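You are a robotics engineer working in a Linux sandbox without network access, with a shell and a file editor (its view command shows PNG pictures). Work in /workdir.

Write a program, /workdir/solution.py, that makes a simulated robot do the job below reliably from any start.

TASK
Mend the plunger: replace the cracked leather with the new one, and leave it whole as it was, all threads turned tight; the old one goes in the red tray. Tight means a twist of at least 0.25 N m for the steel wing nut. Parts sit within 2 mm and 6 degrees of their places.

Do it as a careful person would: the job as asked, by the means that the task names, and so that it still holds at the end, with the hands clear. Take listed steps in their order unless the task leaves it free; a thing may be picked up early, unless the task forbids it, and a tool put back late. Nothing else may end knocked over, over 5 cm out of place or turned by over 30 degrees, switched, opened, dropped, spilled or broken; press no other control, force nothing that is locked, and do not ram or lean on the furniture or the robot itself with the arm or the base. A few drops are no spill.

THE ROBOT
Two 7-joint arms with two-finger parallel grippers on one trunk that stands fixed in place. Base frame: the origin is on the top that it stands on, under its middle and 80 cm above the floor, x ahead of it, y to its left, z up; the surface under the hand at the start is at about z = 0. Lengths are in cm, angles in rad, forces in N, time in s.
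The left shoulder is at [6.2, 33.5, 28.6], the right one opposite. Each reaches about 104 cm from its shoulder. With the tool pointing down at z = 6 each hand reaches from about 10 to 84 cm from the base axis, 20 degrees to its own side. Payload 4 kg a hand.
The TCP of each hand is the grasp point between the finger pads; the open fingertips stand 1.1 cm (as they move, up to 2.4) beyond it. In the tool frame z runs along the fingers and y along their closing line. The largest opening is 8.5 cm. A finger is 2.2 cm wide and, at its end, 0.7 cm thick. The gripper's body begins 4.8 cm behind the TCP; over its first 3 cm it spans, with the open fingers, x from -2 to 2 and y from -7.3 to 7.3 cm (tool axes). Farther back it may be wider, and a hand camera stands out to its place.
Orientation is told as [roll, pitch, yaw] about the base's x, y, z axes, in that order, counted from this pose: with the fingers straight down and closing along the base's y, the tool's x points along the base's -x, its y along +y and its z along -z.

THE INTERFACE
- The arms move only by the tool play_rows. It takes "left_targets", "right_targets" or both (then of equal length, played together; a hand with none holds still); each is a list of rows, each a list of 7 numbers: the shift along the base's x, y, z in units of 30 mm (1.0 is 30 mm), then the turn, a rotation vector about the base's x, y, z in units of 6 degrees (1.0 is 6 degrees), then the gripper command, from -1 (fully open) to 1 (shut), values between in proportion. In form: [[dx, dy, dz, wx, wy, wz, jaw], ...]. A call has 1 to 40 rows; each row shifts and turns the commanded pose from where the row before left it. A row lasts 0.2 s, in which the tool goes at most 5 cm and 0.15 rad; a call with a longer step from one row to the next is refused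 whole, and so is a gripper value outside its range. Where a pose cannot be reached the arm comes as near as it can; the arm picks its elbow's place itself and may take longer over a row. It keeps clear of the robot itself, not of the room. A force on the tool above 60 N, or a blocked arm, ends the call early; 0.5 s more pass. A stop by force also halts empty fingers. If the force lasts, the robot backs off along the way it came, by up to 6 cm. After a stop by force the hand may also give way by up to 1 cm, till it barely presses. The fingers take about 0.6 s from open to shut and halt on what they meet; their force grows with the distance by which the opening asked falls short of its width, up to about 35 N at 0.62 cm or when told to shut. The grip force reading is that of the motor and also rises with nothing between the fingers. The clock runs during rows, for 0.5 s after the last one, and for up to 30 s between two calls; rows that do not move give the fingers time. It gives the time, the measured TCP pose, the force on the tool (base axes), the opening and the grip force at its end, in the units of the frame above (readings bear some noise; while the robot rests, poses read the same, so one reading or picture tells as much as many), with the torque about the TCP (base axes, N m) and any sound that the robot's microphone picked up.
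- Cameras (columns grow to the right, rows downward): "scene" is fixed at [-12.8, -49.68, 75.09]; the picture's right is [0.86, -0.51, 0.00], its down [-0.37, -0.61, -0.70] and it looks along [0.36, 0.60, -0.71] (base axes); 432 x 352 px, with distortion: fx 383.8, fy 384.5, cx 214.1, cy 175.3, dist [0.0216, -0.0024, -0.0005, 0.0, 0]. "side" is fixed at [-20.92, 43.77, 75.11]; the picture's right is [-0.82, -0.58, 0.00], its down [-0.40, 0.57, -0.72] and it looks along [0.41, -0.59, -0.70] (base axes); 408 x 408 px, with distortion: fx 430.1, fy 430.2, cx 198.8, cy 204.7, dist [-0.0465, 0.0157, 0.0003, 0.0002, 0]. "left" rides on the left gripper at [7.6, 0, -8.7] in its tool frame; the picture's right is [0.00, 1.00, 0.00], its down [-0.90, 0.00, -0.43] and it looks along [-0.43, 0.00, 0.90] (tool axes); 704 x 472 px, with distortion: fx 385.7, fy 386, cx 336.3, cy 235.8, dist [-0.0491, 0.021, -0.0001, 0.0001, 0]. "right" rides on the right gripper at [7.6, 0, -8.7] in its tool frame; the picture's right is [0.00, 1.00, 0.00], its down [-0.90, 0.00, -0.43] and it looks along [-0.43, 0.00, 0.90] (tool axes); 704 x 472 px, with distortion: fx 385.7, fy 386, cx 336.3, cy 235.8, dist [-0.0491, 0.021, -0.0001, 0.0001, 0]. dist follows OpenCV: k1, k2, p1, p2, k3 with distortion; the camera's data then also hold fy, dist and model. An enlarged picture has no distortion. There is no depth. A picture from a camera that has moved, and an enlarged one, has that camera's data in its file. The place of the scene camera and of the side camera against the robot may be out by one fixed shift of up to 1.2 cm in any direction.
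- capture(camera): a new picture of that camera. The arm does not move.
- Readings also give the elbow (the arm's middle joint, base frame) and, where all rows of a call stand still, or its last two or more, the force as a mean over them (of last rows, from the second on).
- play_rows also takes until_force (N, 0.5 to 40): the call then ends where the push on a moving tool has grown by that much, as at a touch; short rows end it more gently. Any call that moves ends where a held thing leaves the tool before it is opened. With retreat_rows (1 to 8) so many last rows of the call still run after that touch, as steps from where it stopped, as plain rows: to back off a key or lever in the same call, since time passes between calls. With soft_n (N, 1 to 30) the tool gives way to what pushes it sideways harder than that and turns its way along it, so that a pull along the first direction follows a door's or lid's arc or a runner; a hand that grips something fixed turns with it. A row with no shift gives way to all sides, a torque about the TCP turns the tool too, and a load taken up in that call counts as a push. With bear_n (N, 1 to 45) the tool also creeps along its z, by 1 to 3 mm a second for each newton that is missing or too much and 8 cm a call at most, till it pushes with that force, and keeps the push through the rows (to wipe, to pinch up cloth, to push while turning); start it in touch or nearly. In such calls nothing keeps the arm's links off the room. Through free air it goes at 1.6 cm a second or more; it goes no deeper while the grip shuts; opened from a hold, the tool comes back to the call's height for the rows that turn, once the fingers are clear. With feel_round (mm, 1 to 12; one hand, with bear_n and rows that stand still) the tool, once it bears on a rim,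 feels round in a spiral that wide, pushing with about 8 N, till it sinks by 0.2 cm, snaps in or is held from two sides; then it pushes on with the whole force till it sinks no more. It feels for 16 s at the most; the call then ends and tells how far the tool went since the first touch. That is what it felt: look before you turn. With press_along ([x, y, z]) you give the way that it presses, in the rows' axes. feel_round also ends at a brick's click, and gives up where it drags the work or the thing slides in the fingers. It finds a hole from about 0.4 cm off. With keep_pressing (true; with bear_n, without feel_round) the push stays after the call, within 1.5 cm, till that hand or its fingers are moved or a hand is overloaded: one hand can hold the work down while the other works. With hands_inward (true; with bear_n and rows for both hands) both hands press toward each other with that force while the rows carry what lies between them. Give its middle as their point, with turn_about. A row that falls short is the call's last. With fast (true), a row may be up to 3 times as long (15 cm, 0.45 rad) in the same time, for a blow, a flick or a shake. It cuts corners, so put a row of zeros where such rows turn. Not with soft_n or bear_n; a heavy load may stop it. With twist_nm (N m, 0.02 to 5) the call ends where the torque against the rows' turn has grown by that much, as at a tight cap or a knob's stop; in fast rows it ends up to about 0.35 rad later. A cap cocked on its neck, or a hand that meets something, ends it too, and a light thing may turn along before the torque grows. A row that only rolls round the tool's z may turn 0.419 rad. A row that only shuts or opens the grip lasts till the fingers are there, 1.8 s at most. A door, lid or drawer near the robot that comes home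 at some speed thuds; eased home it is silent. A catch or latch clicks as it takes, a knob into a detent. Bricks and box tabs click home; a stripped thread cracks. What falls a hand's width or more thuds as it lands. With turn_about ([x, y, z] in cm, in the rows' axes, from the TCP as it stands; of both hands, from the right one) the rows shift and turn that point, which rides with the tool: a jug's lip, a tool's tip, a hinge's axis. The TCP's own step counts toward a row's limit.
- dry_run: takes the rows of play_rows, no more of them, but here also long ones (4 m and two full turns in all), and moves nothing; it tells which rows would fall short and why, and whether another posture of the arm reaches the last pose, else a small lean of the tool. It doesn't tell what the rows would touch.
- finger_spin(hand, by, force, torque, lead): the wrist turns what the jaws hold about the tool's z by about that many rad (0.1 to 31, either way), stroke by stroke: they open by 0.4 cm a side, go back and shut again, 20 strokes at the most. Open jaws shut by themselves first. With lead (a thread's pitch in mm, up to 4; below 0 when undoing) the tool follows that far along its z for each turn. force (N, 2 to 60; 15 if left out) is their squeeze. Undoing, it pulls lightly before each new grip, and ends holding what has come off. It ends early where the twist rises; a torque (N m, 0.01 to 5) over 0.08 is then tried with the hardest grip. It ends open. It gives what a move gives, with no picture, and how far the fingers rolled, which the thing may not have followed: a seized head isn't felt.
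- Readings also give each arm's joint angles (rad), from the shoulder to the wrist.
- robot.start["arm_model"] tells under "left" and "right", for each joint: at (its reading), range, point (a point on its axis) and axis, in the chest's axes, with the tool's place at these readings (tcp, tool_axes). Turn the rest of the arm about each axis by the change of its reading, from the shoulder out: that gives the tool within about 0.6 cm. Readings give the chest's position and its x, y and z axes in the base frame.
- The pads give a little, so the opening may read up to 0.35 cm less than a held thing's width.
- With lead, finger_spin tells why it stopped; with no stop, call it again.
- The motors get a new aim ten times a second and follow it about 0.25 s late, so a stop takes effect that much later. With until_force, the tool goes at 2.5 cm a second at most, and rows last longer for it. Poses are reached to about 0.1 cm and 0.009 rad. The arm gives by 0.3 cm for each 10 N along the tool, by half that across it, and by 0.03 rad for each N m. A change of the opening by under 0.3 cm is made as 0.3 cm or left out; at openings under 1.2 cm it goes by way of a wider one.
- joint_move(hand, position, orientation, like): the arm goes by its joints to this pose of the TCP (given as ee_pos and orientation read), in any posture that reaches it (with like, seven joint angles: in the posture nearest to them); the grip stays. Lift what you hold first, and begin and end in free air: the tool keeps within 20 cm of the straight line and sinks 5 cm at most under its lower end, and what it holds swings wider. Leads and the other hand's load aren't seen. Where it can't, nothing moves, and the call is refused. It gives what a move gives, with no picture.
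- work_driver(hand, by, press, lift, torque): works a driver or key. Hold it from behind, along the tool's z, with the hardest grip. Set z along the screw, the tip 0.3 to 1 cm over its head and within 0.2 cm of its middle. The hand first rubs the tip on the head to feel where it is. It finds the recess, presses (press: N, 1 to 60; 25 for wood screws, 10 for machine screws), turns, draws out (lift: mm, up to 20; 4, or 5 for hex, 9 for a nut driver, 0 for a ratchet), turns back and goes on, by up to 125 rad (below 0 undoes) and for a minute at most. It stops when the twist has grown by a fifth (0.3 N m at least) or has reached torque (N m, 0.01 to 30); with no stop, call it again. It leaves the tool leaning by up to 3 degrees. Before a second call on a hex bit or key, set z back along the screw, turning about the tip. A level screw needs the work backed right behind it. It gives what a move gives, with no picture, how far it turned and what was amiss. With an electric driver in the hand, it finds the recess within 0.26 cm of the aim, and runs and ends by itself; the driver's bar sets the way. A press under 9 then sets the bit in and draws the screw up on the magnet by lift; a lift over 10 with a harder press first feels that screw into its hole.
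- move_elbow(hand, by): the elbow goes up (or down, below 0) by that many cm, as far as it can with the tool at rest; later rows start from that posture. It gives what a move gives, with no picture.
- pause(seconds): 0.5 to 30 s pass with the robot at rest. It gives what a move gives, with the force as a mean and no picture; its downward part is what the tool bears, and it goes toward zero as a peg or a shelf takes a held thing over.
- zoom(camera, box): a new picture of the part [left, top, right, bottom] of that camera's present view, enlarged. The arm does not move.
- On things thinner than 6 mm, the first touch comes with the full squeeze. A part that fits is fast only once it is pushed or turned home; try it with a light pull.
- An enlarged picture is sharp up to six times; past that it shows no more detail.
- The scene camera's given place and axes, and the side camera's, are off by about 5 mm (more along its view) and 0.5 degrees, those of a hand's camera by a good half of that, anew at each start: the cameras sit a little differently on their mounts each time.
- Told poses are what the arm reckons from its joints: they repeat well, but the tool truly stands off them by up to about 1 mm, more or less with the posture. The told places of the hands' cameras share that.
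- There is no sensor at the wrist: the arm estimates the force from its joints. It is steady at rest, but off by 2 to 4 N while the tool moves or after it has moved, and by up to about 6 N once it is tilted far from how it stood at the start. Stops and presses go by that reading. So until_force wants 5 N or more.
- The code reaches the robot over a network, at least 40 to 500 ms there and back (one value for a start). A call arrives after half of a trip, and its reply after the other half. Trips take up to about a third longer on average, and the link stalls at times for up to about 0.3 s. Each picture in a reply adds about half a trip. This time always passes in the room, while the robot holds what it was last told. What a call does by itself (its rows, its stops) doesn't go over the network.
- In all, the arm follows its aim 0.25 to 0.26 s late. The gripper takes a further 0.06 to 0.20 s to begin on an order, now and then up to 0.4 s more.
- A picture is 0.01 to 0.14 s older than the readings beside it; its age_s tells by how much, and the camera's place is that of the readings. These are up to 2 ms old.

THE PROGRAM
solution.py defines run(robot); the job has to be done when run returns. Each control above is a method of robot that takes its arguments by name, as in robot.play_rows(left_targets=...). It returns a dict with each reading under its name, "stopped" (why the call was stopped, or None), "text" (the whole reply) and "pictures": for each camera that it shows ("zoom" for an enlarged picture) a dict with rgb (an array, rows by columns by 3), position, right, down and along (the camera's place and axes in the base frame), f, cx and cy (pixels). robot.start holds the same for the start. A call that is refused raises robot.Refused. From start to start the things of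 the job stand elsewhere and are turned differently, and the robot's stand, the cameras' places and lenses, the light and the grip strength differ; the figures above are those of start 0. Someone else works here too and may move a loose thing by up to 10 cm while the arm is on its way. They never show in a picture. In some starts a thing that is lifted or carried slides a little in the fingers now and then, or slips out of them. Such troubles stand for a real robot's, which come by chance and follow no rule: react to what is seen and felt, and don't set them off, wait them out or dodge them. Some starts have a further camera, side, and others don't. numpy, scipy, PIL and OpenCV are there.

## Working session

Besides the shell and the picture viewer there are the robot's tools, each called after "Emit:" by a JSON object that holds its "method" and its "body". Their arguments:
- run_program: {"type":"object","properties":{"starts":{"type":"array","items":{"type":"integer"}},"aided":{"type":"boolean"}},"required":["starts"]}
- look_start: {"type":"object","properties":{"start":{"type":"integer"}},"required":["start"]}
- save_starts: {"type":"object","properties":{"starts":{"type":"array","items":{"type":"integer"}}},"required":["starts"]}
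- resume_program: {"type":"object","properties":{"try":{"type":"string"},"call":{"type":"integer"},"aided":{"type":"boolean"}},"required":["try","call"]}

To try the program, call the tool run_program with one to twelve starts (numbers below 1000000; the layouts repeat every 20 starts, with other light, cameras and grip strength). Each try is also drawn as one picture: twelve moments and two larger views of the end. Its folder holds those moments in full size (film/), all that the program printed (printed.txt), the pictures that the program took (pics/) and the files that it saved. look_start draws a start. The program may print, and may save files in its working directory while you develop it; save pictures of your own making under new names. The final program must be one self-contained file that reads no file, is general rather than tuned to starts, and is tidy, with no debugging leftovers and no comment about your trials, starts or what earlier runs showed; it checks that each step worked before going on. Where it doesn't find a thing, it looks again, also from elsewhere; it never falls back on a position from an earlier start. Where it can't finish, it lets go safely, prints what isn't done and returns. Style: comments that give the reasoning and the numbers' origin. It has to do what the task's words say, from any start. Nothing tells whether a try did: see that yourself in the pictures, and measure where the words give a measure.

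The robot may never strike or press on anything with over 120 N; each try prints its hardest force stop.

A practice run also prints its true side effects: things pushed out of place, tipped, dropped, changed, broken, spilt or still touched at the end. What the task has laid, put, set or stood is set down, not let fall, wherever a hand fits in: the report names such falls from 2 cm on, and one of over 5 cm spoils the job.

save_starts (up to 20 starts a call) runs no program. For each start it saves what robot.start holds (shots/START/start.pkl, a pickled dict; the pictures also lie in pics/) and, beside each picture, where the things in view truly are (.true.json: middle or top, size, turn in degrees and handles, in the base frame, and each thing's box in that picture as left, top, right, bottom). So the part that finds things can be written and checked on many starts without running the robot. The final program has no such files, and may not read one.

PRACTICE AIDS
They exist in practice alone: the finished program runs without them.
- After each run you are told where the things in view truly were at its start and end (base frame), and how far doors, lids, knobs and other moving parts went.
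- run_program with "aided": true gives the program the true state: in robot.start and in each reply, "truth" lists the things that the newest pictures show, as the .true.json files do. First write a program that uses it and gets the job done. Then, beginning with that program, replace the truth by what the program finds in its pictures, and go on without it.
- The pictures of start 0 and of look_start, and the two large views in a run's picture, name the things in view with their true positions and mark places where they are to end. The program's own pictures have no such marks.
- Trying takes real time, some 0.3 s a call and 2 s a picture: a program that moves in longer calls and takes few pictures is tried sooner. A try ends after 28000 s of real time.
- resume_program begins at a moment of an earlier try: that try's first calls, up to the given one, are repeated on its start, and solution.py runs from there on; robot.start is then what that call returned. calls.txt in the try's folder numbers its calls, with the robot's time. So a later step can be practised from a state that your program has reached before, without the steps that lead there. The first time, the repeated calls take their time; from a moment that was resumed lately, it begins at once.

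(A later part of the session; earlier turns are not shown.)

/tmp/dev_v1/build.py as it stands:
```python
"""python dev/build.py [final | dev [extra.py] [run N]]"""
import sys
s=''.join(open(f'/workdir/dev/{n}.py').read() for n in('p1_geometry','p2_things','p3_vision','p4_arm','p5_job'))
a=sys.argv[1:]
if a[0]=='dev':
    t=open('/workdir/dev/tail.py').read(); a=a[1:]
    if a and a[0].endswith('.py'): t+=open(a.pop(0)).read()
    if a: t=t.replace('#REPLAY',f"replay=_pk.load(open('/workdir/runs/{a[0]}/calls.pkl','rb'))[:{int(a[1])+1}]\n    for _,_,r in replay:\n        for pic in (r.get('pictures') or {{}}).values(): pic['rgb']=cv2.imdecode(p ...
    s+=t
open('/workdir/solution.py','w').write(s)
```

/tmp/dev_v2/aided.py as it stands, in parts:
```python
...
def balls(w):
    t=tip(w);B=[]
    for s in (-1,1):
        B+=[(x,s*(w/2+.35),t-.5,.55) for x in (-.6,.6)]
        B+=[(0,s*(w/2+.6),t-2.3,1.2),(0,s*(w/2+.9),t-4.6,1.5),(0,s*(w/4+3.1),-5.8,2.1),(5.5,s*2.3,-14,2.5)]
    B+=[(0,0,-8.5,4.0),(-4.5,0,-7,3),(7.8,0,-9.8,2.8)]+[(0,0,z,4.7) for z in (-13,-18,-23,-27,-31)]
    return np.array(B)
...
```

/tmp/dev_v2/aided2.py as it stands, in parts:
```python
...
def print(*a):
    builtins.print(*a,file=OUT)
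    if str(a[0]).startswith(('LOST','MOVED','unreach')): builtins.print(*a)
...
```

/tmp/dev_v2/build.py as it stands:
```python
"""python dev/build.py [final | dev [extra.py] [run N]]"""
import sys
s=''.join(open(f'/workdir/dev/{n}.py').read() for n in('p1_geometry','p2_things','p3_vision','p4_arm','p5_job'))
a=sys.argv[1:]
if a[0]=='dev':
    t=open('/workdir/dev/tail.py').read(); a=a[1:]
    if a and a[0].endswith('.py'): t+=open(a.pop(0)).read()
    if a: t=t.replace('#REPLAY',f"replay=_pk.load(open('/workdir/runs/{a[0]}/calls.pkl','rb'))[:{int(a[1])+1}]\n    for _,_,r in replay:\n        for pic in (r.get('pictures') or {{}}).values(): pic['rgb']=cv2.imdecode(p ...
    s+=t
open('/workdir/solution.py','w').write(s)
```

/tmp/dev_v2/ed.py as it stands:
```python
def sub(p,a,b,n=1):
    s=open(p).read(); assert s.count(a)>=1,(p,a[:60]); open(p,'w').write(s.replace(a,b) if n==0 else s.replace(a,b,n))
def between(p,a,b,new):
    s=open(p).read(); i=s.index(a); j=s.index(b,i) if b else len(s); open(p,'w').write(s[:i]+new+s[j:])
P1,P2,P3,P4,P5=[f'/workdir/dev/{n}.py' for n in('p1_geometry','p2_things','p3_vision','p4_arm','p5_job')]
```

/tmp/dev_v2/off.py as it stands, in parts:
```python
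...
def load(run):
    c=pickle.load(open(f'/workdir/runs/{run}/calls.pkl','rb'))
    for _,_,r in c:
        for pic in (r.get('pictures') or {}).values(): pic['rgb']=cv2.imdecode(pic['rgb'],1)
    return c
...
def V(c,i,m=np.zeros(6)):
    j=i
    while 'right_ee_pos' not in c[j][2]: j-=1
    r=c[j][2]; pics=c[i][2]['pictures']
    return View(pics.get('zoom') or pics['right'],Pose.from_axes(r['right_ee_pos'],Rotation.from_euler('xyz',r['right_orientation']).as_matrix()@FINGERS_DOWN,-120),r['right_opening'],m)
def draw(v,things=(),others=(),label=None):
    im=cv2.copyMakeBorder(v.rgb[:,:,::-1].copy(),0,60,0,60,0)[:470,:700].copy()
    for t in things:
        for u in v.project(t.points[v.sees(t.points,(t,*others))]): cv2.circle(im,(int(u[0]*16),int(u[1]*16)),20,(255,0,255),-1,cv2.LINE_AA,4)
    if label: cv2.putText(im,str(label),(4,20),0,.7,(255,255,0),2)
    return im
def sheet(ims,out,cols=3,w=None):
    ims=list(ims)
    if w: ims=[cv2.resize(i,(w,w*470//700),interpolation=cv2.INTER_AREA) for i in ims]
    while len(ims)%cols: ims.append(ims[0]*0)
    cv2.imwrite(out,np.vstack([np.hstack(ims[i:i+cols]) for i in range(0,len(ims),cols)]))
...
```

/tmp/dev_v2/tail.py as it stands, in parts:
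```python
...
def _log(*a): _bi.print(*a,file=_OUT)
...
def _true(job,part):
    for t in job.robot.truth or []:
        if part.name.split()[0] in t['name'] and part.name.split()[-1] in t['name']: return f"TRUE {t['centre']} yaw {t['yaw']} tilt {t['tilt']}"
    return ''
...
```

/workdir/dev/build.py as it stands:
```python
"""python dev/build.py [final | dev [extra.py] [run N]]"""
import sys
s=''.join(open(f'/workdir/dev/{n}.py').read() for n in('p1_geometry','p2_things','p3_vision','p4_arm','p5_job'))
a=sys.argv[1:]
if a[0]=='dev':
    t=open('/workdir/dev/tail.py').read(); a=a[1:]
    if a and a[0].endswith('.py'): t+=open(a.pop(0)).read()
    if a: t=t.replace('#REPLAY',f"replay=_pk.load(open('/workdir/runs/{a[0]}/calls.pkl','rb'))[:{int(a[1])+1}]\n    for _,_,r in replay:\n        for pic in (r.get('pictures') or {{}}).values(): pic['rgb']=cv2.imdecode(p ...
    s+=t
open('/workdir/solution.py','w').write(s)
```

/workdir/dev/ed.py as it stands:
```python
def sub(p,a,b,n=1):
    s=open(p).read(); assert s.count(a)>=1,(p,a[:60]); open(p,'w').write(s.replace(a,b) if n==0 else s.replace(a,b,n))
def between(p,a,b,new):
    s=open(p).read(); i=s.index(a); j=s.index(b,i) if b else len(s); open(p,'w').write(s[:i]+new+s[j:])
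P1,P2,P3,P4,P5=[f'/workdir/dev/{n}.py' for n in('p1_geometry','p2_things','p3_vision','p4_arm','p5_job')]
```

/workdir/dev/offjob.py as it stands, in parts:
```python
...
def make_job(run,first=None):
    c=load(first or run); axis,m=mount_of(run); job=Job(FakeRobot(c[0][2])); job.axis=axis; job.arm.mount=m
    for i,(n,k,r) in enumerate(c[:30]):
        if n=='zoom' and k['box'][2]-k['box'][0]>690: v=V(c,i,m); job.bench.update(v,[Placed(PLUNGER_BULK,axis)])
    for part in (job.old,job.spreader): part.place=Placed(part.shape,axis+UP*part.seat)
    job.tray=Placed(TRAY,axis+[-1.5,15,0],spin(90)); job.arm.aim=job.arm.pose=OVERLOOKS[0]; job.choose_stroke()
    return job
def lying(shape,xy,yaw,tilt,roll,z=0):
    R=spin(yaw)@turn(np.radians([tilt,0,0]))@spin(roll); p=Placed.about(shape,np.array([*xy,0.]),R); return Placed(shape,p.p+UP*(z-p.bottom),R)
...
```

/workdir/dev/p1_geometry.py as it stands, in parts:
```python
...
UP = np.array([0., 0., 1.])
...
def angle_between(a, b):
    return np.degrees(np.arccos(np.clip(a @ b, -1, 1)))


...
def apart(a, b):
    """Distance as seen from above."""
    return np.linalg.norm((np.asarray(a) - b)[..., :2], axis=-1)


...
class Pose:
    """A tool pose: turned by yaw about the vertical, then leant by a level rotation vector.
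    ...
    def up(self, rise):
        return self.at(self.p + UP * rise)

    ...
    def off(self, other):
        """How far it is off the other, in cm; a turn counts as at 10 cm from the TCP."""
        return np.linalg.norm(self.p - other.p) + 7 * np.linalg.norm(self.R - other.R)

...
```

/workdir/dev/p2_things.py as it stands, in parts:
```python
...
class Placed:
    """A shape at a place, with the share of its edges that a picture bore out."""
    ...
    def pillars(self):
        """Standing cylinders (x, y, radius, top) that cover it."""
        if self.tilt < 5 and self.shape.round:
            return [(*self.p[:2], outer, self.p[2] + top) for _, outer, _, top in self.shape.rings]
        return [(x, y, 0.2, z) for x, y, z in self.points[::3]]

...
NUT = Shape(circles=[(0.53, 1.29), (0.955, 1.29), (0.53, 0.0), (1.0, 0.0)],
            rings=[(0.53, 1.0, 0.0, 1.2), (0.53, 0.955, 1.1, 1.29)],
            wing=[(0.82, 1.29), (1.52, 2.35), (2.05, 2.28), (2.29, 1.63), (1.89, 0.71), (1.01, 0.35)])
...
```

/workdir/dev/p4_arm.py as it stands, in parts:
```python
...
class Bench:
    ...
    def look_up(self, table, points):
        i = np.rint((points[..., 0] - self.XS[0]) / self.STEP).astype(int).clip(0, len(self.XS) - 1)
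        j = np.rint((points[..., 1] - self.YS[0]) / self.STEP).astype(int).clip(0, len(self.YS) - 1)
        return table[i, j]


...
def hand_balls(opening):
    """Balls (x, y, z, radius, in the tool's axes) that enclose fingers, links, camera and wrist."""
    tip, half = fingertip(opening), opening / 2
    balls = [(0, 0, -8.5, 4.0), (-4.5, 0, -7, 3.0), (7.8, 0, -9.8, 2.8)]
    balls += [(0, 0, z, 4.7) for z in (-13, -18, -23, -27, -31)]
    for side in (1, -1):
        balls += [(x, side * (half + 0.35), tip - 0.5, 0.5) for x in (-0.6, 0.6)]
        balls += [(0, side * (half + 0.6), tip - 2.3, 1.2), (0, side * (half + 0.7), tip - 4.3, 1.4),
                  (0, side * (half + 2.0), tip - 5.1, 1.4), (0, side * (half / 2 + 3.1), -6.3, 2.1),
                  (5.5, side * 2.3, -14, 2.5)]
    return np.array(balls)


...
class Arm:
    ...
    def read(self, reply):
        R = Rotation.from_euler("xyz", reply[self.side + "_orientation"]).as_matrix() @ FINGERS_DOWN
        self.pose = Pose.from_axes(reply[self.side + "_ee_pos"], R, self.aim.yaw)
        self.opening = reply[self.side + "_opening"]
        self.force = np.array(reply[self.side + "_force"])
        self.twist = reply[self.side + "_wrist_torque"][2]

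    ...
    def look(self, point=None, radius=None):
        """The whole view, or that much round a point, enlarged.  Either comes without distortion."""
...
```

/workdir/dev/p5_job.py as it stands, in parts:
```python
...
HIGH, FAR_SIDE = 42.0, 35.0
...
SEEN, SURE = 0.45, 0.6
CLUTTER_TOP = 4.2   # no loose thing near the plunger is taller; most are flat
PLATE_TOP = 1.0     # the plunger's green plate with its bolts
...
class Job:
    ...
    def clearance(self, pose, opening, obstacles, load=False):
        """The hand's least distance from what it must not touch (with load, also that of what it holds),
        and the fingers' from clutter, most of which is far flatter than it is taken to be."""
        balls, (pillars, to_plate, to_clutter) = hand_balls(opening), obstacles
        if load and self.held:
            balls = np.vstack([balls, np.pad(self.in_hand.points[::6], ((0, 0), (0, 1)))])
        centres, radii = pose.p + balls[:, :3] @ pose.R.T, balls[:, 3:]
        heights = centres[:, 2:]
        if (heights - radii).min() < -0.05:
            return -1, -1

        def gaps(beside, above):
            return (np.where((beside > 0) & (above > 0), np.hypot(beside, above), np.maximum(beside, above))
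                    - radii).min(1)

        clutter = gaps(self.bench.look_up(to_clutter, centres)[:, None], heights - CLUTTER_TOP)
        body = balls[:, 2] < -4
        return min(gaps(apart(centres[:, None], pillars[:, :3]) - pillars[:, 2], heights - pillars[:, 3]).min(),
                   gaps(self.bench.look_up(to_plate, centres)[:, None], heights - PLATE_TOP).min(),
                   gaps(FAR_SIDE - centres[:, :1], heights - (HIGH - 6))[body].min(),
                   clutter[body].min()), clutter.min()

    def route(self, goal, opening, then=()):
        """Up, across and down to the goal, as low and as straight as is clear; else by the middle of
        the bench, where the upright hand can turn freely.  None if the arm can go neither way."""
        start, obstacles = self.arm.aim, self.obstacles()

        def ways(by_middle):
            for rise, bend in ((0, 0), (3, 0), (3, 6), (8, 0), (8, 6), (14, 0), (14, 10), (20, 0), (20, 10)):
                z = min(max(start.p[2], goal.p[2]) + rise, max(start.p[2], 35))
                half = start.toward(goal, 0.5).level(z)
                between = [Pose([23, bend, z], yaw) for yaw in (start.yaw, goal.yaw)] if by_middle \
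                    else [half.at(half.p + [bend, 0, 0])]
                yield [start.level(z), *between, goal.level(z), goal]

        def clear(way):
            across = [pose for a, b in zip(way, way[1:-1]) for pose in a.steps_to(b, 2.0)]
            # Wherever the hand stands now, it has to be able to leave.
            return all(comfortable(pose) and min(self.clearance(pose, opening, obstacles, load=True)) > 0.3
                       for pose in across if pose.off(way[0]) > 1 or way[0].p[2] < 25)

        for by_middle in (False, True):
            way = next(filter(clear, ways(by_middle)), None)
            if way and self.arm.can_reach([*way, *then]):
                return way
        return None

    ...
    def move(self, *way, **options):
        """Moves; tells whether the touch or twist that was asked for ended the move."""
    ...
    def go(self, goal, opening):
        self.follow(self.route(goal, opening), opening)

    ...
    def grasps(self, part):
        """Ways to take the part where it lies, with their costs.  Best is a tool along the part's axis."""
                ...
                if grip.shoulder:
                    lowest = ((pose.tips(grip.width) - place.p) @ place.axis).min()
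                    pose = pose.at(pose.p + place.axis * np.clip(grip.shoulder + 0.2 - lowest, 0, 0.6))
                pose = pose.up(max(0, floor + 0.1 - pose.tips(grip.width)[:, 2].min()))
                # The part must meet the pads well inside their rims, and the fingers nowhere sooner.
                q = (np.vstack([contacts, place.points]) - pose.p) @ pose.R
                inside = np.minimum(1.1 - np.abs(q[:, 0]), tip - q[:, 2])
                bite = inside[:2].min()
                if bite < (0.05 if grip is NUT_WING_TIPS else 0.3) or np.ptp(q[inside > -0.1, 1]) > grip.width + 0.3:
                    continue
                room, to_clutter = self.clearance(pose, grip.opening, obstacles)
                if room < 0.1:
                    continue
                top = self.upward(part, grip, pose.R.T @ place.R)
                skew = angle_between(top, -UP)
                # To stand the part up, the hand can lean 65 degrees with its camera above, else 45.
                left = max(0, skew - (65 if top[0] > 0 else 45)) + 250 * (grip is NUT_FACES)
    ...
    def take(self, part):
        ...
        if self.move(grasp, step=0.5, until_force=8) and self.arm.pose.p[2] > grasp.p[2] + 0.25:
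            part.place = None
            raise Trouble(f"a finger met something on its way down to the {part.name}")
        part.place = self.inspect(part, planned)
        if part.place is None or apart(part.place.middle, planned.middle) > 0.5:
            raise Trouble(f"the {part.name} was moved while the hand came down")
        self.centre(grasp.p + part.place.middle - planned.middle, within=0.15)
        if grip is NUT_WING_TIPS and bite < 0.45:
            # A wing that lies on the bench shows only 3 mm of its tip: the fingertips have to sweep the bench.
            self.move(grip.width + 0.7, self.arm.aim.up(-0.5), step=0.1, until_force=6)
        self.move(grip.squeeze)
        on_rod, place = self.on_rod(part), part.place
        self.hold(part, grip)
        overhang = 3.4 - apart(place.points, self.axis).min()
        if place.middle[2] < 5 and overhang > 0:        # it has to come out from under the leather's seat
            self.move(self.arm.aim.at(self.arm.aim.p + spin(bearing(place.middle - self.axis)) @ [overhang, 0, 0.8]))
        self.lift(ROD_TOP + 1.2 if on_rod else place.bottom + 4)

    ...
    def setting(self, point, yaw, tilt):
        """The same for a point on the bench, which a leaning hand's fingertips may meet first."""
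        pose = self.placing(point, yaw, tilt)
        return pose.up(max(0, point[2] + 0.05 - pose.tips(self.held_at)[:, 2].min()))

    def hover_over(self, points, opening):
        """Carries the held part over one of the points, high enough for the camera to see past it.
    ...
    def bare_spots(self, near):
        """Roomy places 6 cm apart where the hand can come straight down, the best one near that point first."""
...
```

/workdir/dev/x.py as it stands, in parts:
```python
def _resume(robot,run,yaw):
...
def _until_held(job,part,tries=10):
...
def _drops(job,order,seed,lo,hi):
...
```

```bash
cd /workdir && python dev/build.py final && cat > /tmp/e1.py <<'E'
exec(open('/workdir/dev/ed.py').read())
sub(P4,"(-4.5, 0, -7, 3.0)","(-4.5, 0, -9, 2.3)")
sub(P5,"CLUTTER_TOP = 4.2   # no loose thing near the plunger is taller; most are flat","CLUTTER_LOW, CLUTTER_TOP = 1.5, 4.2     # the heights of the other loose things near the plunger")
between(P5,"        clutter = gaps(self.bench.look_up(to_clutter","    def route(",'''        def above(table, top):
            return gaps(self.bench.look_up(table, centres)[:, None], heights - top)

        body = balls[:, 2] < -4
        return min(gaps(apart(centres[:, None], pillars[:, :3]) - pillars[:, 2], heights - pillars[:, 3]).min(),
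                   gaps(FAR_SIDE - centres[:, :1], heights - (HIGH - 6))[body].min(),
                   above(to_plate, PLATE_TOP).min(), above(to_clutter, CLUTTER_LOW)[body].min()), \\
            above(to_clutter, CLUTTER_TOP).min()

''')
sub(P5,"and the fingers' from clutter, most of which is far flatter than it is taken to be.","and from all clutter, were it as tall as the tallest.")
E
python /tmp/e1.py && cat > /tmp/t1.py <<'E'
exec(open('/workdir/dev/offjob.py').read())
for run in ('015_start1','018_start17'):
    job=make_job(run)
    job.follow=lambda *a:None
    print(run,job.axis,[s[:2] for s in job.bare_spots(job.axis)])
    for yaw in (0,90,180,270):
      for tilt,roll in ((90,19),(126,0)):
        job.held=None
        job.nut.place=lying(NUT,job.axis[:2]+[8.5,3.4],yaw,tilt,roll)
        o=sorted(job.grasps(job.nut),key=lambda o:o[0])
        if not o: print('none'); continue
        c,(h,p),g,b=o[0]; pl=job.nut.place; job.nut.place=None
        job.held,job.grip,job.held_at=job.nut,g,g.width; job.in_hand=Placed(NUT,(pl.p-p.p)@p.R,p.R.T@pl.R); job.arm.aim=job.arm.pose=h; job.arm.asked=0
        t=time.time()
        try: pt,y,tl=job.hover_over(job.bare_spots(job.axis),g.opening); ps=job.setting(pt,y,tl)
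        except Trouble as e: print(e); continue
        print(yaw,tilt,roll,'grip',g.width,'bite %.2f'%b,'skew %.0f'%angle_between(job.in_hand.axis,-UP),'cam' if job.in_hand.axis[0]>0 else '   ','->',pt[:2],y,'tilt',tl,'lean',np.degrees(ps.lean[:2]).round(0),'%.1fs'%(time.time()-t))
E
python /tmp/t1.py
```

```text
015_start1 [14.01 -2.    0.  ] [array([22.25,  2.25]), array([21.5 , -8.25]), array([22., 16.]), array([ 26.75, -11.25]), array([21., 22.]), array([14. , 24.5])]
0 90 19 grip 4.6 bite 0.15 skew 90     -> [22.25  2.25] -90.0 tilt 50.0 lean [-40.   0.] 0.3s
0 126 0 grip 4.6 bite 0.49 skew 126     -> [22.25  2.25] -90.0 tilt 90.0 lean [-36.  -0.] 0.5s
90 90 19 grip 4.6 bite 0.15 skew 90 cam -> [ 26.75 -11.25] -180.0 tilt 30.0 lean [ -0. -60.] 0.4s
90 126 0 grip 4.6 bite 0.45 skew 121 cam -> [ 26.75 -11.25] -180.0 tilt 60.0 lean [ -0. -61.] 0.5s
180 90 19 grip 4.6 bite 0.05 skew 45 cam -> [21.5  -8.25] -60.0 tilt 20.0 lean [22. 13.] 0.3s
180 126 0 grip 4.6 bite 0.30 skew 81 cam -> [ 26.75 -11.25] -180.0 tilt 20.0 lean [ -0. -61.] 0.4s
270 90 19 grip 4.6 bite 0.15 skew 90 cam -> [ 26.75 -11.25] -180.0 tilt 30.0 lean [ -0. -60.] 0.4s
270 126 0 grip 4.6 bite 0.49 skew 126 cam -> [22. 16.] -180.0 tilt 90.0 lean [ -0. -36.] 0.4s
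018_start17 [ 13.99 -12.     0.  ] [array([22.25, -8.  ]), array([22.25,  9.  ]), array([17.75, 13.75]), array([11.75, 14.25]), array([ 5.75, 13.75]), array([26.5 , 13.25])]
0 90 19 grip 4.6 bite 0.15 skew 90     -> [22.25 -8.  ] -90.0 tilt 50.0 lean [-40.   0.] 0.3s
0 126 0 grip 4.6 bite 0.49 skew 126     -> [22.25 -8.  ] -90.0 tilt 90.0 lean [-36.  -0.] 0.4s
90 90 19 grip 4.6 bite 0.15 skew 90 cam -> [26.5  13.25] -180.0 tilt 30.0 lean [ -0. -60.] 0.4s
90 126 0 grip 4.6 bite 0.45 skew 121 cam -> [17.75 13.75] -210.0 tilt 60.0 lean [-31. -53.] 0.5s
180 90 19 grip 4.6 bite 0.05 skew 45 cam -> [17.75 13.75] -105.0 tilt 10.0 lean [34. -9.] 0.3s
180 126 0 grip 4.6 bite 0.30 skew 81 cam -> [17.75 13.75] -210.0 tilt 20.0 lean [-31. -53.] 0.4s
270 90 19 grip 4.6 bite 0.15 skew 90 cam -> [26.5  13.25] -180.0 tilt 30.0 lean [ -0. -60.] 0.4s
270 126 0 grip 4.6 bite 0.49 skew 126 cam -> [ 5.75 13.75] 30.0 tilt 70.0 lean [-28.  48.] 0.5s
```

```bash
cd /workdir && (cat dev/x_resume.py; cat <<'E'
def _run(robot):
    job=_resume(robot,'015_start1',-45)
    job.nut.fell=True
    _until_held(job,job.nut,4); print('=== held',len(_CALLS))
E
) > dev/x.py; python dev/build.py dev dev/x.py
```

```text
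(no output)
```

Emit:
{"method": "resume_program", "body": {"try": "runs/015_start1", "call": 117, "aided": true}}

```text
start 1: the program ran to its end; ended at 320 s after 34 calls; force stops 0; side effects: bucket nut is still touched; picture: runs/022_start1/film.png
truly, at the start (base frame, cm): new leather middle [2.5, -20.1, 0.9], turned 116.0 degrees; brass spreader middle [14.0, -2.0, 8.1], turned -90.0 degrees; steel wing nut middle [14.0, -2.0, 10.8], turned -90.0 degrees; cracked leather middle [14.0, -2.0, 7.1], turned -90.0 degrees; scrap tray top [12.5, 13.0, 0.4], turned -90.0 degrees; flower press crank middle [43.0, 6.0, 28.4], turned to 0.0 degrees (shut 0.0, open 1800.0); flower press platen middle [49.0, 6.0, 11.5], slid to 0.0 (shut 0.0, open 8.6); olive soap cake middle [28.0, -29.0, 2.0], turned -98.0 degrees; 50 gram weight middle [41.0, -34.0, 1.4], turned -90.0 degrees; daisy head middle [31.5, 4.5, 0.7], turned -10.0 degrees; 20 gram weight middle [41.0, -28.5, 1.0], turned -90.0 degrees; 100 gram weight middle [41.0, -39.5, 1.8], turned -90.0 degrees; 20 gram weight middle [41.0, -23.0, 1.0], turned -90.0 degrees; daisy head middle [29.0, 16.0, 0.7], turned -90.0 degrees; beeswax block middle [28.0, -18.0, 1.9], turned -80.0 degrees; daisy head middle [25.5, 9.5, 0.7], turned -50.0 degrees
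truly, at the end (base frame, cm): new leather middle [2.5, -20.1, 0.9], turned 116.0 degrees; brass spreader middle [14.0, -2.0, 8.1], turned -90.0 degrees; steel wing nut middle [24.0, -0.2, 5.2], turned -46.0 degrees; cracked leather middle [14.0, -2.0, 7.1], turned -90.0 degrees; scrap tray top [12.5, 13.0, 0.4], turned -90.0 degrees; daisy head middle [27.7, -4.2, 0.7], turned 30.0 degrees; daisy head middle [31.5, 4.5, 0.7], turned -10.0 degrees; daisy head middle [25.5, 9.5, 0.7], turned -50.0 degrees; daisy head middle [29.0, 16.0, 0.7], turned -90.0 degrees; red tray middle [12.5, 13.0, 0.9], turned -90.0 degrees; beeswax block middle [28.0, -18.0, 1.9], turned -80.0 degrees; flower press platen middle [49.0, 6.0, 11.5], slid to 0.0 (shut 0.0, open 8.6); 20 gram weight middle [41.0, -23.0, 1.0], turned -90.0 degrees; olive soap cake middle [28.0, -29.0, 2.0], turned -98.0 degrees; flower press crank middle [43.0, 6.0, 28.4], turned to 0.0 degrees (shut 0.0, open 1800.0); nutcracker lever middle [53.8, 54.0, 20.8], turned to 0.0 degrees (shut 0.0, open 93.0)
truly, parts that move: flower press crank turns from 0 (shut) to 1800 (open) degrees: 0 at the start, 0 to 0 on the way, 0 at the end; flower press platen slides from 0 (shut) to 86 (open) mm: 0 at the start, 0 to 0 on the way, 0 at the end; nutcracker lever turns from 0 (shut) to 93 (open) degrees: 0 at the start, 0 to 0 on the way, 0 at the end
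Trouble: the jaws did not close on the wing nut as they should
=== held 35
```

```bash
cd /workdir; cut -c1-230 runs/022_start1/steps.txt; python dev/off.py 022_start1 3 600 $(grep -E "inspect|in hand|fallen" runs/022_start1/steps.txt | awk '{print $1}' | tail -9)
```

```text
   plunger [14.01 -2.    0.  ] [ 0.07 -0.1  -0.08] [ 0.23 -0.14  0.27] (-200, -20)
  1 t260.9 recover n4 p[21.99, 1.37, 17.0] o[ -0.  17. -45.] F[-0.5, -0.1, -1.3] Tz-0.17 w6.24 g0.0   
  3 t268.0 go n27 p[22.07, -4.98, 31.99] o[ -0.   0. 180.] F[0.1, -0.3, -1.1] Tz-0.16 w0.0 g26.2   
   tray mid[12.33 13.17  1.65] tilt 0.0 yaw 90 score 0.59
6    inspect new leather mid[  2.49 -20.12   0.86] tilt 0.1 yaw -0 score 0.71 best 0.71 TRUE [2.5, -20.1, 0.9] yaw 116.0 tilt 0
8    inspect_rod wing nut None best 0.14 TRUE [22.5, 1.4, 0.9] yaw -135.0 tilt 90
9    fallen? wing nut [22.5  1.5  1. ] mid[22.46  1.52  1.23] tilt 77.7 yaw 46 score 0.66 best 0.66 TRUE [22.5, 1.4, 0.9] yaw -135.0 tilt 90
   chose of 28 yaw -44 lean [-3. -4.] [4.6, np.float64(0.5314042242372353)]
 11 t285.7 take n28 p[22.49, 1.53, 10.44] o[ -0.  -5. -44.] F[0.4, -1.9, 0.5] Tz-0.11 w6.17 g0.0   
12    inspect wing nut mid[22.49  1.37  1.  ] tilt 89.8 yaw 45 score 0.79 best 0.79 TRUE [22.5, 1.4, 0.9] yaw -135.0 tilt 90
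   chose of 18 yaw -45 lean [0. 0.] [4.6, np.float64(0.1516328173740309)]
 14 t288.5 take n5 p[22.58, 1.29, 10.24] o[ -0.   0. -45.] F[0.4, -1.4, -0.7] Tz-0.19 w6.17 g0.1   
15    inspect wing nut mid[22.48  1.38  1.  ] tilt 89.8 yaw 45 score 0.79 best 0.80 TRUE [22.5, 1.4, 0.9] yaw -135.0 tilt 90
 16 t290.3 take n2 p[22.56, 1.34, 6.67] o[ -0.   0. -45.] F[1.4, -3.0, -0.4] Tz-0.04 w6.17 g0.1   
 17 t292.9 take n9 p[22.59, 1.33, 2.22] o[ -0.   0. -45.] F[-1.2, -0.6, 1.5] Tz-0.22 w6.17 g0.0 {'until_force': 8}  
18    inspect wing nut mid[22.45  1.39  1.01] tilt 89.6 yaw 45 score 0.76 best 0.76 TRUE [22.5, 1.4, 0.9] yaw -135.0 tilt 90
 19 t295.7 take n6 p[22.6, 1.3, 2.03] o[ -0.   0. -45.] F[-1.5, -0.4, 2.4] Tz-0.16 w5.35 g0.0 {'until_force': 6} stopped in row 6 (right hand): the force on the tool changed by as muc 
 20 t297.7 take n1 p[22.52, 1.35, 2.4] o[  0.   0. -45.] F[-1.0, -0.7, 9.4] Tz-0.11 w0.4 g28.7   
 21 t299.7 hold<take n1 p[22.53, 1.37, 2.41] o[  0.   0. -45.] F[0.0, -0.4, 0.0] Tz-0.05 w6.19 g0.1   
## Trouble: the jaws did not close on the wing nut as they should
 22 t302.5 recover n10 p[22.56, 1.28, 17.07] o[  0.   0. -45.] F[0.6, -1.7, -1.6] Tz-0.18 w6.19 g0.2   
24    inspect_rod wing nut None best 0.12 TRUE [24.1, -0.2, 1.2] yaw -46.0 tilt 0
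25    fallen? wing nut [24.   -0.25  1.17] mid[24.09 -0.19  1.18] tilt 1.0 yaw 135 score 0.78 best 0.80 TRUE [24.1, -0.2, 1.2] yaw -46.0 tilt 0
   chose of 67 yaw -45 lean [0. 0.] [2.0, np.float64(0.49931785312855315)]
 27 t311.5 take n7 p[24.07, -0.19, 10.75] o[  0.   0. -45.] F[0.7, 0.1, -0.1] Tz-0.08 w5.59 g0.1   
28    inspect wing nut mid[24.08 -0.21  1.18] tilt 1.0 yaw 135 score 0.82 best 0.83 TRUE [24.1, -0.2, 1.2] yaw -46.0 tilt 0
 29 t313.2 take n2 p[24.06, -0.2, 7.21] o[  0.   0. -45.] F[1.8, -1.3, 2.2] Tz-0.03 w5.59 g0.0   
 30 t316.0 take n10 p[24.11, -0.23, 2.72] o[  0.   0. -45.] F[0.0, -0.7, 0.2] Tz-0.06 w5.59 g0.2 {'until_force': 8}  
31    inspect wing nut mid[24.07 -0.2   1.18] tilt 0.9 yaw 135 score 0.76 best 0.76 TRUE [24.1, -0.2, 1.2] yaw -46.0 tilt 0
 32 t317.9 take n1 p[24.13, -0.24, 2.74] o[  0.   0. -45.] F[0.1, -0.6, 0.2] Tz-0.07 w1.99 g32.7   
 33 t319.5 lift<take n4 p[24.1, -0.2, 6.74] o[  0.   0. -45.] F[0.5, -1.6, -0.4] Tz-0.06 w1.99 g33.0   
34    in hand wing nut mid[24.08 -0.17  5.14] tilt 0.6 yaw 135 score 0.81 tool [0.03 0.   1.6 ] skew 0.7 TRUE [24.0, -0.2, 5.2] yaw -46.0 tilt 0
## === held 35
```

View /workdir/pics/m1.png

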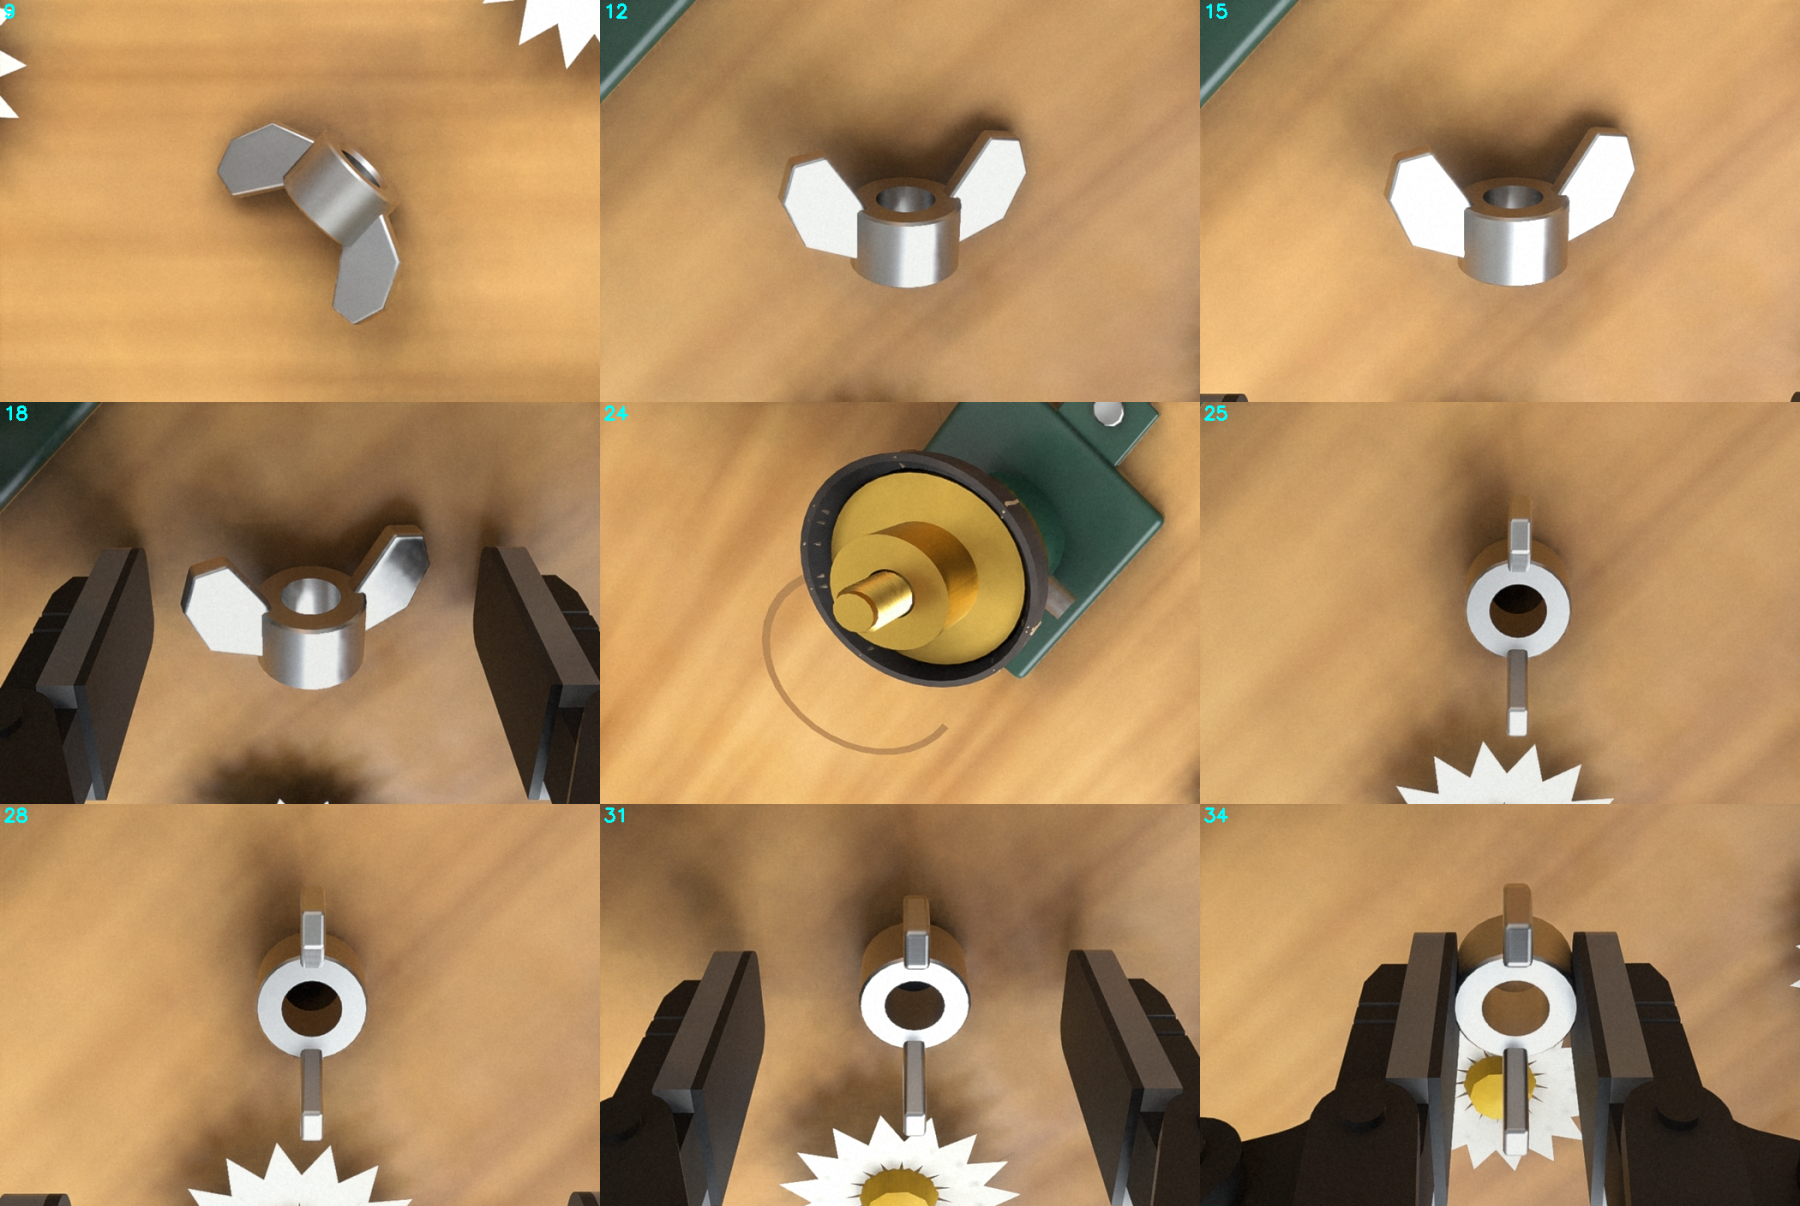

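```bash
cd /workdir && (cat dev/x_resume.py; cat <<'E'
def _run(robot):
    job=Job.__new__(Job)
    job=_resume(robot,'015_start1',-45)
    job.go(Pose([22.55,1.34,7],-45),6.2)
    job.move(Pose([22.55,1.34,2.3],-45),step=1)
    job.move(5.3,job.arm.aim.up(-0.5),step=0.1,until_force=6)
    for w in (4.9,4.55,4.2,3.8,3.4,3.0,2.5,2.0,1.4):
        job.arm.move(w); job.arm.look(np.array([22.5,1.4,1.2]),3.6); _log(_true(job,job.nut))
E
) > dev/x.py; python dev/build.py dev dev/x.py
```

```text
(no output)
```

Emit:
{"method": "resume_program", "body": {"try": "runs/015_start1", "call": 117, "aided": true}}

```text
start 1: the program ran to its end; ended at 297 s after 28 calls; force stops 0; side effects: none; picture: runs/023_start1/film.png
truly, at the start (base frame, cm): new leather middle [2.5, -20.1, 0.9], turned 116.0 degrees; brass spreader middle [14.0, -2.0, 8.1], turned -90.0 degrees; steel wing nut middle [14.0, -2.0, 10.8], turned -90.0 degrees; cracked leather middle [14.0, -2.0, 7.1], turned -90.0 degrees; scrap tray top [12.5, 13.0, 0.4], turned -90.0 degrees; flower press crank middle [43.0, 6.0, 28.4], turned to 0.0 degrees (shut 0.0, open 1800.0); flower press platen middle [49.0, 6.0, 11.5], slid to 0.0 (shut 0.0, open 8.6); olive soap cake middle [28.0, -29.0, 2.0], turned -98.0 degrees; 50 gram weight middle [41.0, -34.0, 1.4], turned -90.0 degrees; daisy head middle [31.5, 4.5, 0.7], turned -10.0 degrees; 20 gram weight middle [41.0, -28.5, 1.0], turned -90.0 degrees; 100 gram weight middle [41.0, -39.5, 1.8], turned -90.0 degrees; 20 gram weight middle [41.0, -23.0, 1.0], turned -90.0 degrees; daisy head middle [29.0, 16.0, 0.7], turned -90.0 degrees; beeswax block middle [28.0, -18.0, 1.9], turned -80.0 degrees; daisy head middle [25.5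, 9.5, 0.7], turned -50.0 degrees
truly, at the end (base frame, cm): new leather middle [2.5, -20.1, 0.9], turned 116.0 degrees; brass spreader middle [14.0, -2.0, 8.1], turned -90.0 degrees; steel wing nut middle [23.7, -0.4, 1.2], turned -51.0 degrees; cracked leather middle [14.0, -2.0, 7.1], turned -90.0 degrees; scrap tray top [12.5, 13.0, 0.4], turned -90.0 degrees; daisy head middle [27.7, -4.2, 0.7], turned 30.0 degrees; daisy head middle [25.5, 9.5, 0.7], turned -50.0 degrees; daisy head middle [31.5, 4.5, 0.7], turned -10.0 degrees; red tray middle [12.5, 13.0, 0.9], turned -90.0 degrees; daisy head middle [29.0, 16.0, 0.7], turned -90.0 degrees; beeswax block middle [28.0, -18.0, 1.9], turned -80.0 degrees; flower press platen middle [49.0, 6.0, 11.5], slid to 0.0 (shut 0.0, open 8.6); nutcracker lever middle [53.8, 54.0, 20.8], turned to 0.0 degrees (shut 0.0, open 93.0); 20 gram weight middle [41.0, -23.0, 1.0], turned -90.0 degrees; olive soap cake middle [28.0, -29.0, 2.0], turned -98.0 degrees; flower press crank middle [43.0, 6.0, 28.4], turned to 0.0 degrees (shut 0.0, open 1800.0)
truly, parts that move: flower press crank turns from 0 (shut) to 1800 (open) degrees: 0 at the start, 0 to 0 on the way, 0 at the end; flower press platen slides from 0 (shut) to 86 (open) mm: 0 at the start, 0 to 0 on the way, 0 at the end; nutcracker lever turns from 0 (shut) to 93 (open) degrees: 0 at the start, 0 to 0 on the way, 0 at the end
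```

```bash
cd /workdir; cut -c1-200 runs/023_start1/steps.txt | tail -22; python - <<'E'
exec(open('/workdir/dev/off.py').read().split("if __name__")[0])
c=load('023_start1'); z=[i for i,(n,k,r) in enumerate(c) if n=='zoom'][-9:]
sheet([draw(V(c,i),label=i) for i in z],'/workdir/pics/m1.png',3,560)
E
```

```text
6    inspect new leather mid[  2.48 -20.13   0.85] tilt 0.1 yaw -0 score 0.70 best 0.70 TRUE [2.5, -20.1, 0.9] yaw 116.0 tilt 0
  8 t277.3 go n29 p[22.5, 1.37, 6.89] o[ -0.   0. -45.] F[-1.0, 0.3, -0.8] Tz-0.01 w6.17 g0.1   
  9 t279.1  n5 p[22.53, 1.35, 2.26] o[ -0.   0. -45.] F[-1.5, -0.6, 0.4] Tz-0.03 w6.17 g0.1   
 10 t281.5  n6 p[22.58, 1.35, 2.02] o[ -0.   0. -45.] F[-0.8, -1.3, 1.7] Tz-0.11 w5.35 g0.0 {'until_force': 6} stopped in row 6 (right hand): the force on the tool changed by as muc 
 11 t282.7  n1 p[22.59, 1.36, 2.09] o[  0.   0. -45.] F[-0.9, -0.4, 2.7] Tz-0.15 w4.96 g0.4   
TRUE [22.5, 1.4, 0.9] yaw -135.0 tilt 90
 13 t284.4  n1 p[22.55, 1.39, 2.18] o[  0.   0. -45.] F[-1.8, -1.7, 5.4] Tz-0.13 w4.44 g2.2   
TRUE [22.5, 1.4, 1.0] yaw -136.0 tilt 90
 15 t286.0  n1 p[22.54, 1.39, 2.2] o[  0.   0. -45.] F[-1.6, -1.3, 5.6] Tz-0.14 w4.44 g18.0   
TRUE [22.5, 1.4, 1.0] yaw -136.0 tilt 90
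 17 t287.5  n1 p[22.53, 1.39, 2.2] o[  0.   0. -45.] F[-1.7, -1.6, 6.7] Tz-0.12 w4.44 g17.6   
TRUE [22.5, 1.4, 1.0] yaw -136.0 tilt 90
 19 t289.2  n1 p[22.52, 1.38, 2.34] o[  0.   0. -45.] F[-2.2, -1.6, 9.3] Tz-0.11 w3.31 g0.3   
TRUE [22.6, 1.1, 1.9] yaw -98.0 tilt 56
 21 t290.9  n1 p[22.49, 1.29, 2.37] o[  0.   0. -45.] F[-3.2, -1.2, 9.6] Tz-0.23 w2.76 g1.2   
TRUE [23.7, -0.4, 1.2] yaw -51.0 tilt 0
 23 t293.1  n1 p[22.55, 1.38, 2.4] o[ -0.   0. -45.] F[-1.2, -1.6, 2.6] Tz-0.11 w2.52 g0.1  stopped in row 1 (right hand): the held thing left the tool; the comma 
TRUE [23.7, -0.4, 1.2] yaw -51.0 tilt 0
 25 t294.8  n1 p[22.58, 1.43, 2.42] o[  0.   0. -45.] F[-1.1, -1.7, 1.6] Tz-0.14 w2.04 g0.1   
TRUE [23.7, -0.4, 1.2] yaw -51.0 tilt 0
 27 t296.5  n1 p[22.58, 1.43, 2.44] o[  0.   0. -45.] F[-0.5, -1.6, 1.5] Tz-0.16 w1.27 g0.1   
TRUE [23.7, -0.4, 1.2] yaw -51.0 tilt 0
```

View /workdir/pics/m1.png

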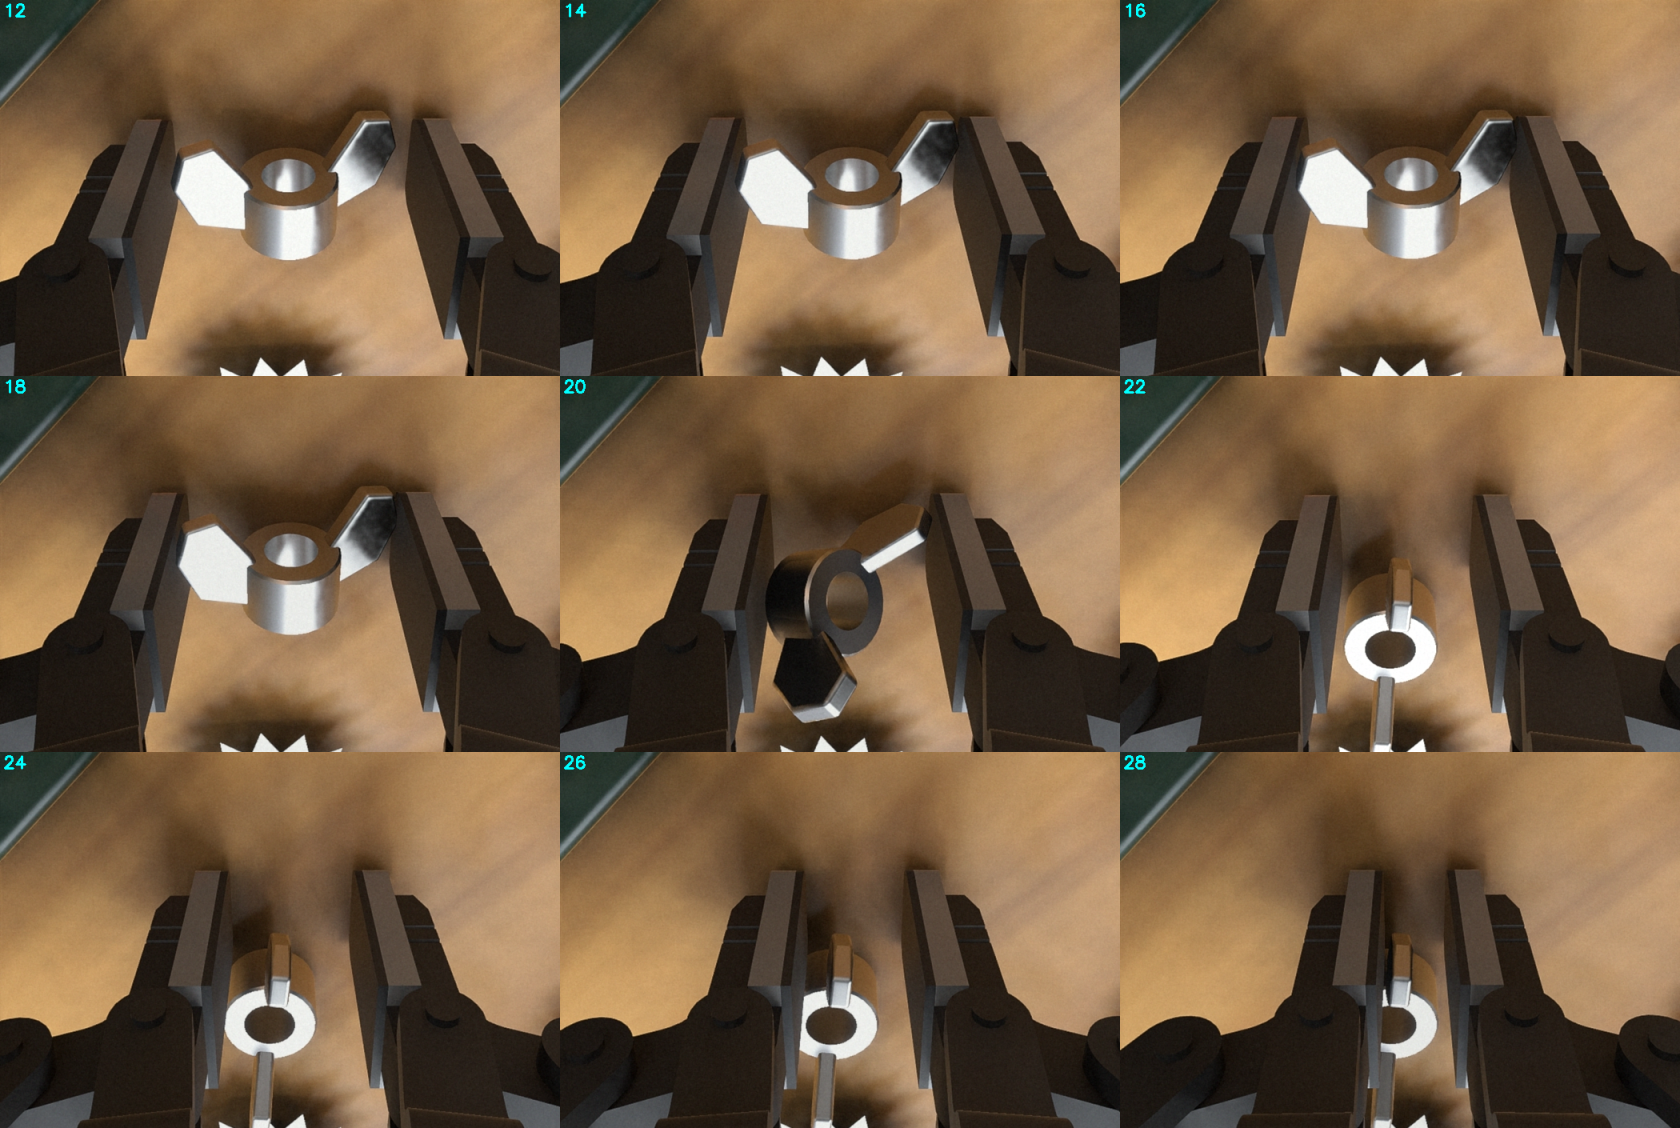

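```bash
cd /workdir && python - <<'E'
exec(open('/workdir/dev/ed.py').read())
sub(P5,"if bite < (0.05 if grip","if bite < (0.1 if grip")
sub(P5,"""            # A wing that lies on the bench shows only 3 mm of its tip: the fingertips have to sweep the bench.
""","""            # A wing that lies on the bench shows only 3 mm of its tip: the fingertips have to sweep the bench.
            # The squeeze then either holds the nut or rolls it over that wing, onto its foot.
""")
E
(cat dev/x_resume.py; cat <<'E'
def _run(robot):
    job=_resume(robot,'015_start1',-45)
    job.nut.fell=True
    _drops(job,['nut']*7,5,0.6,5)
E
) > dev/x.py; python dev/build.py dev dev/x.py
```

```text
(no output)
```

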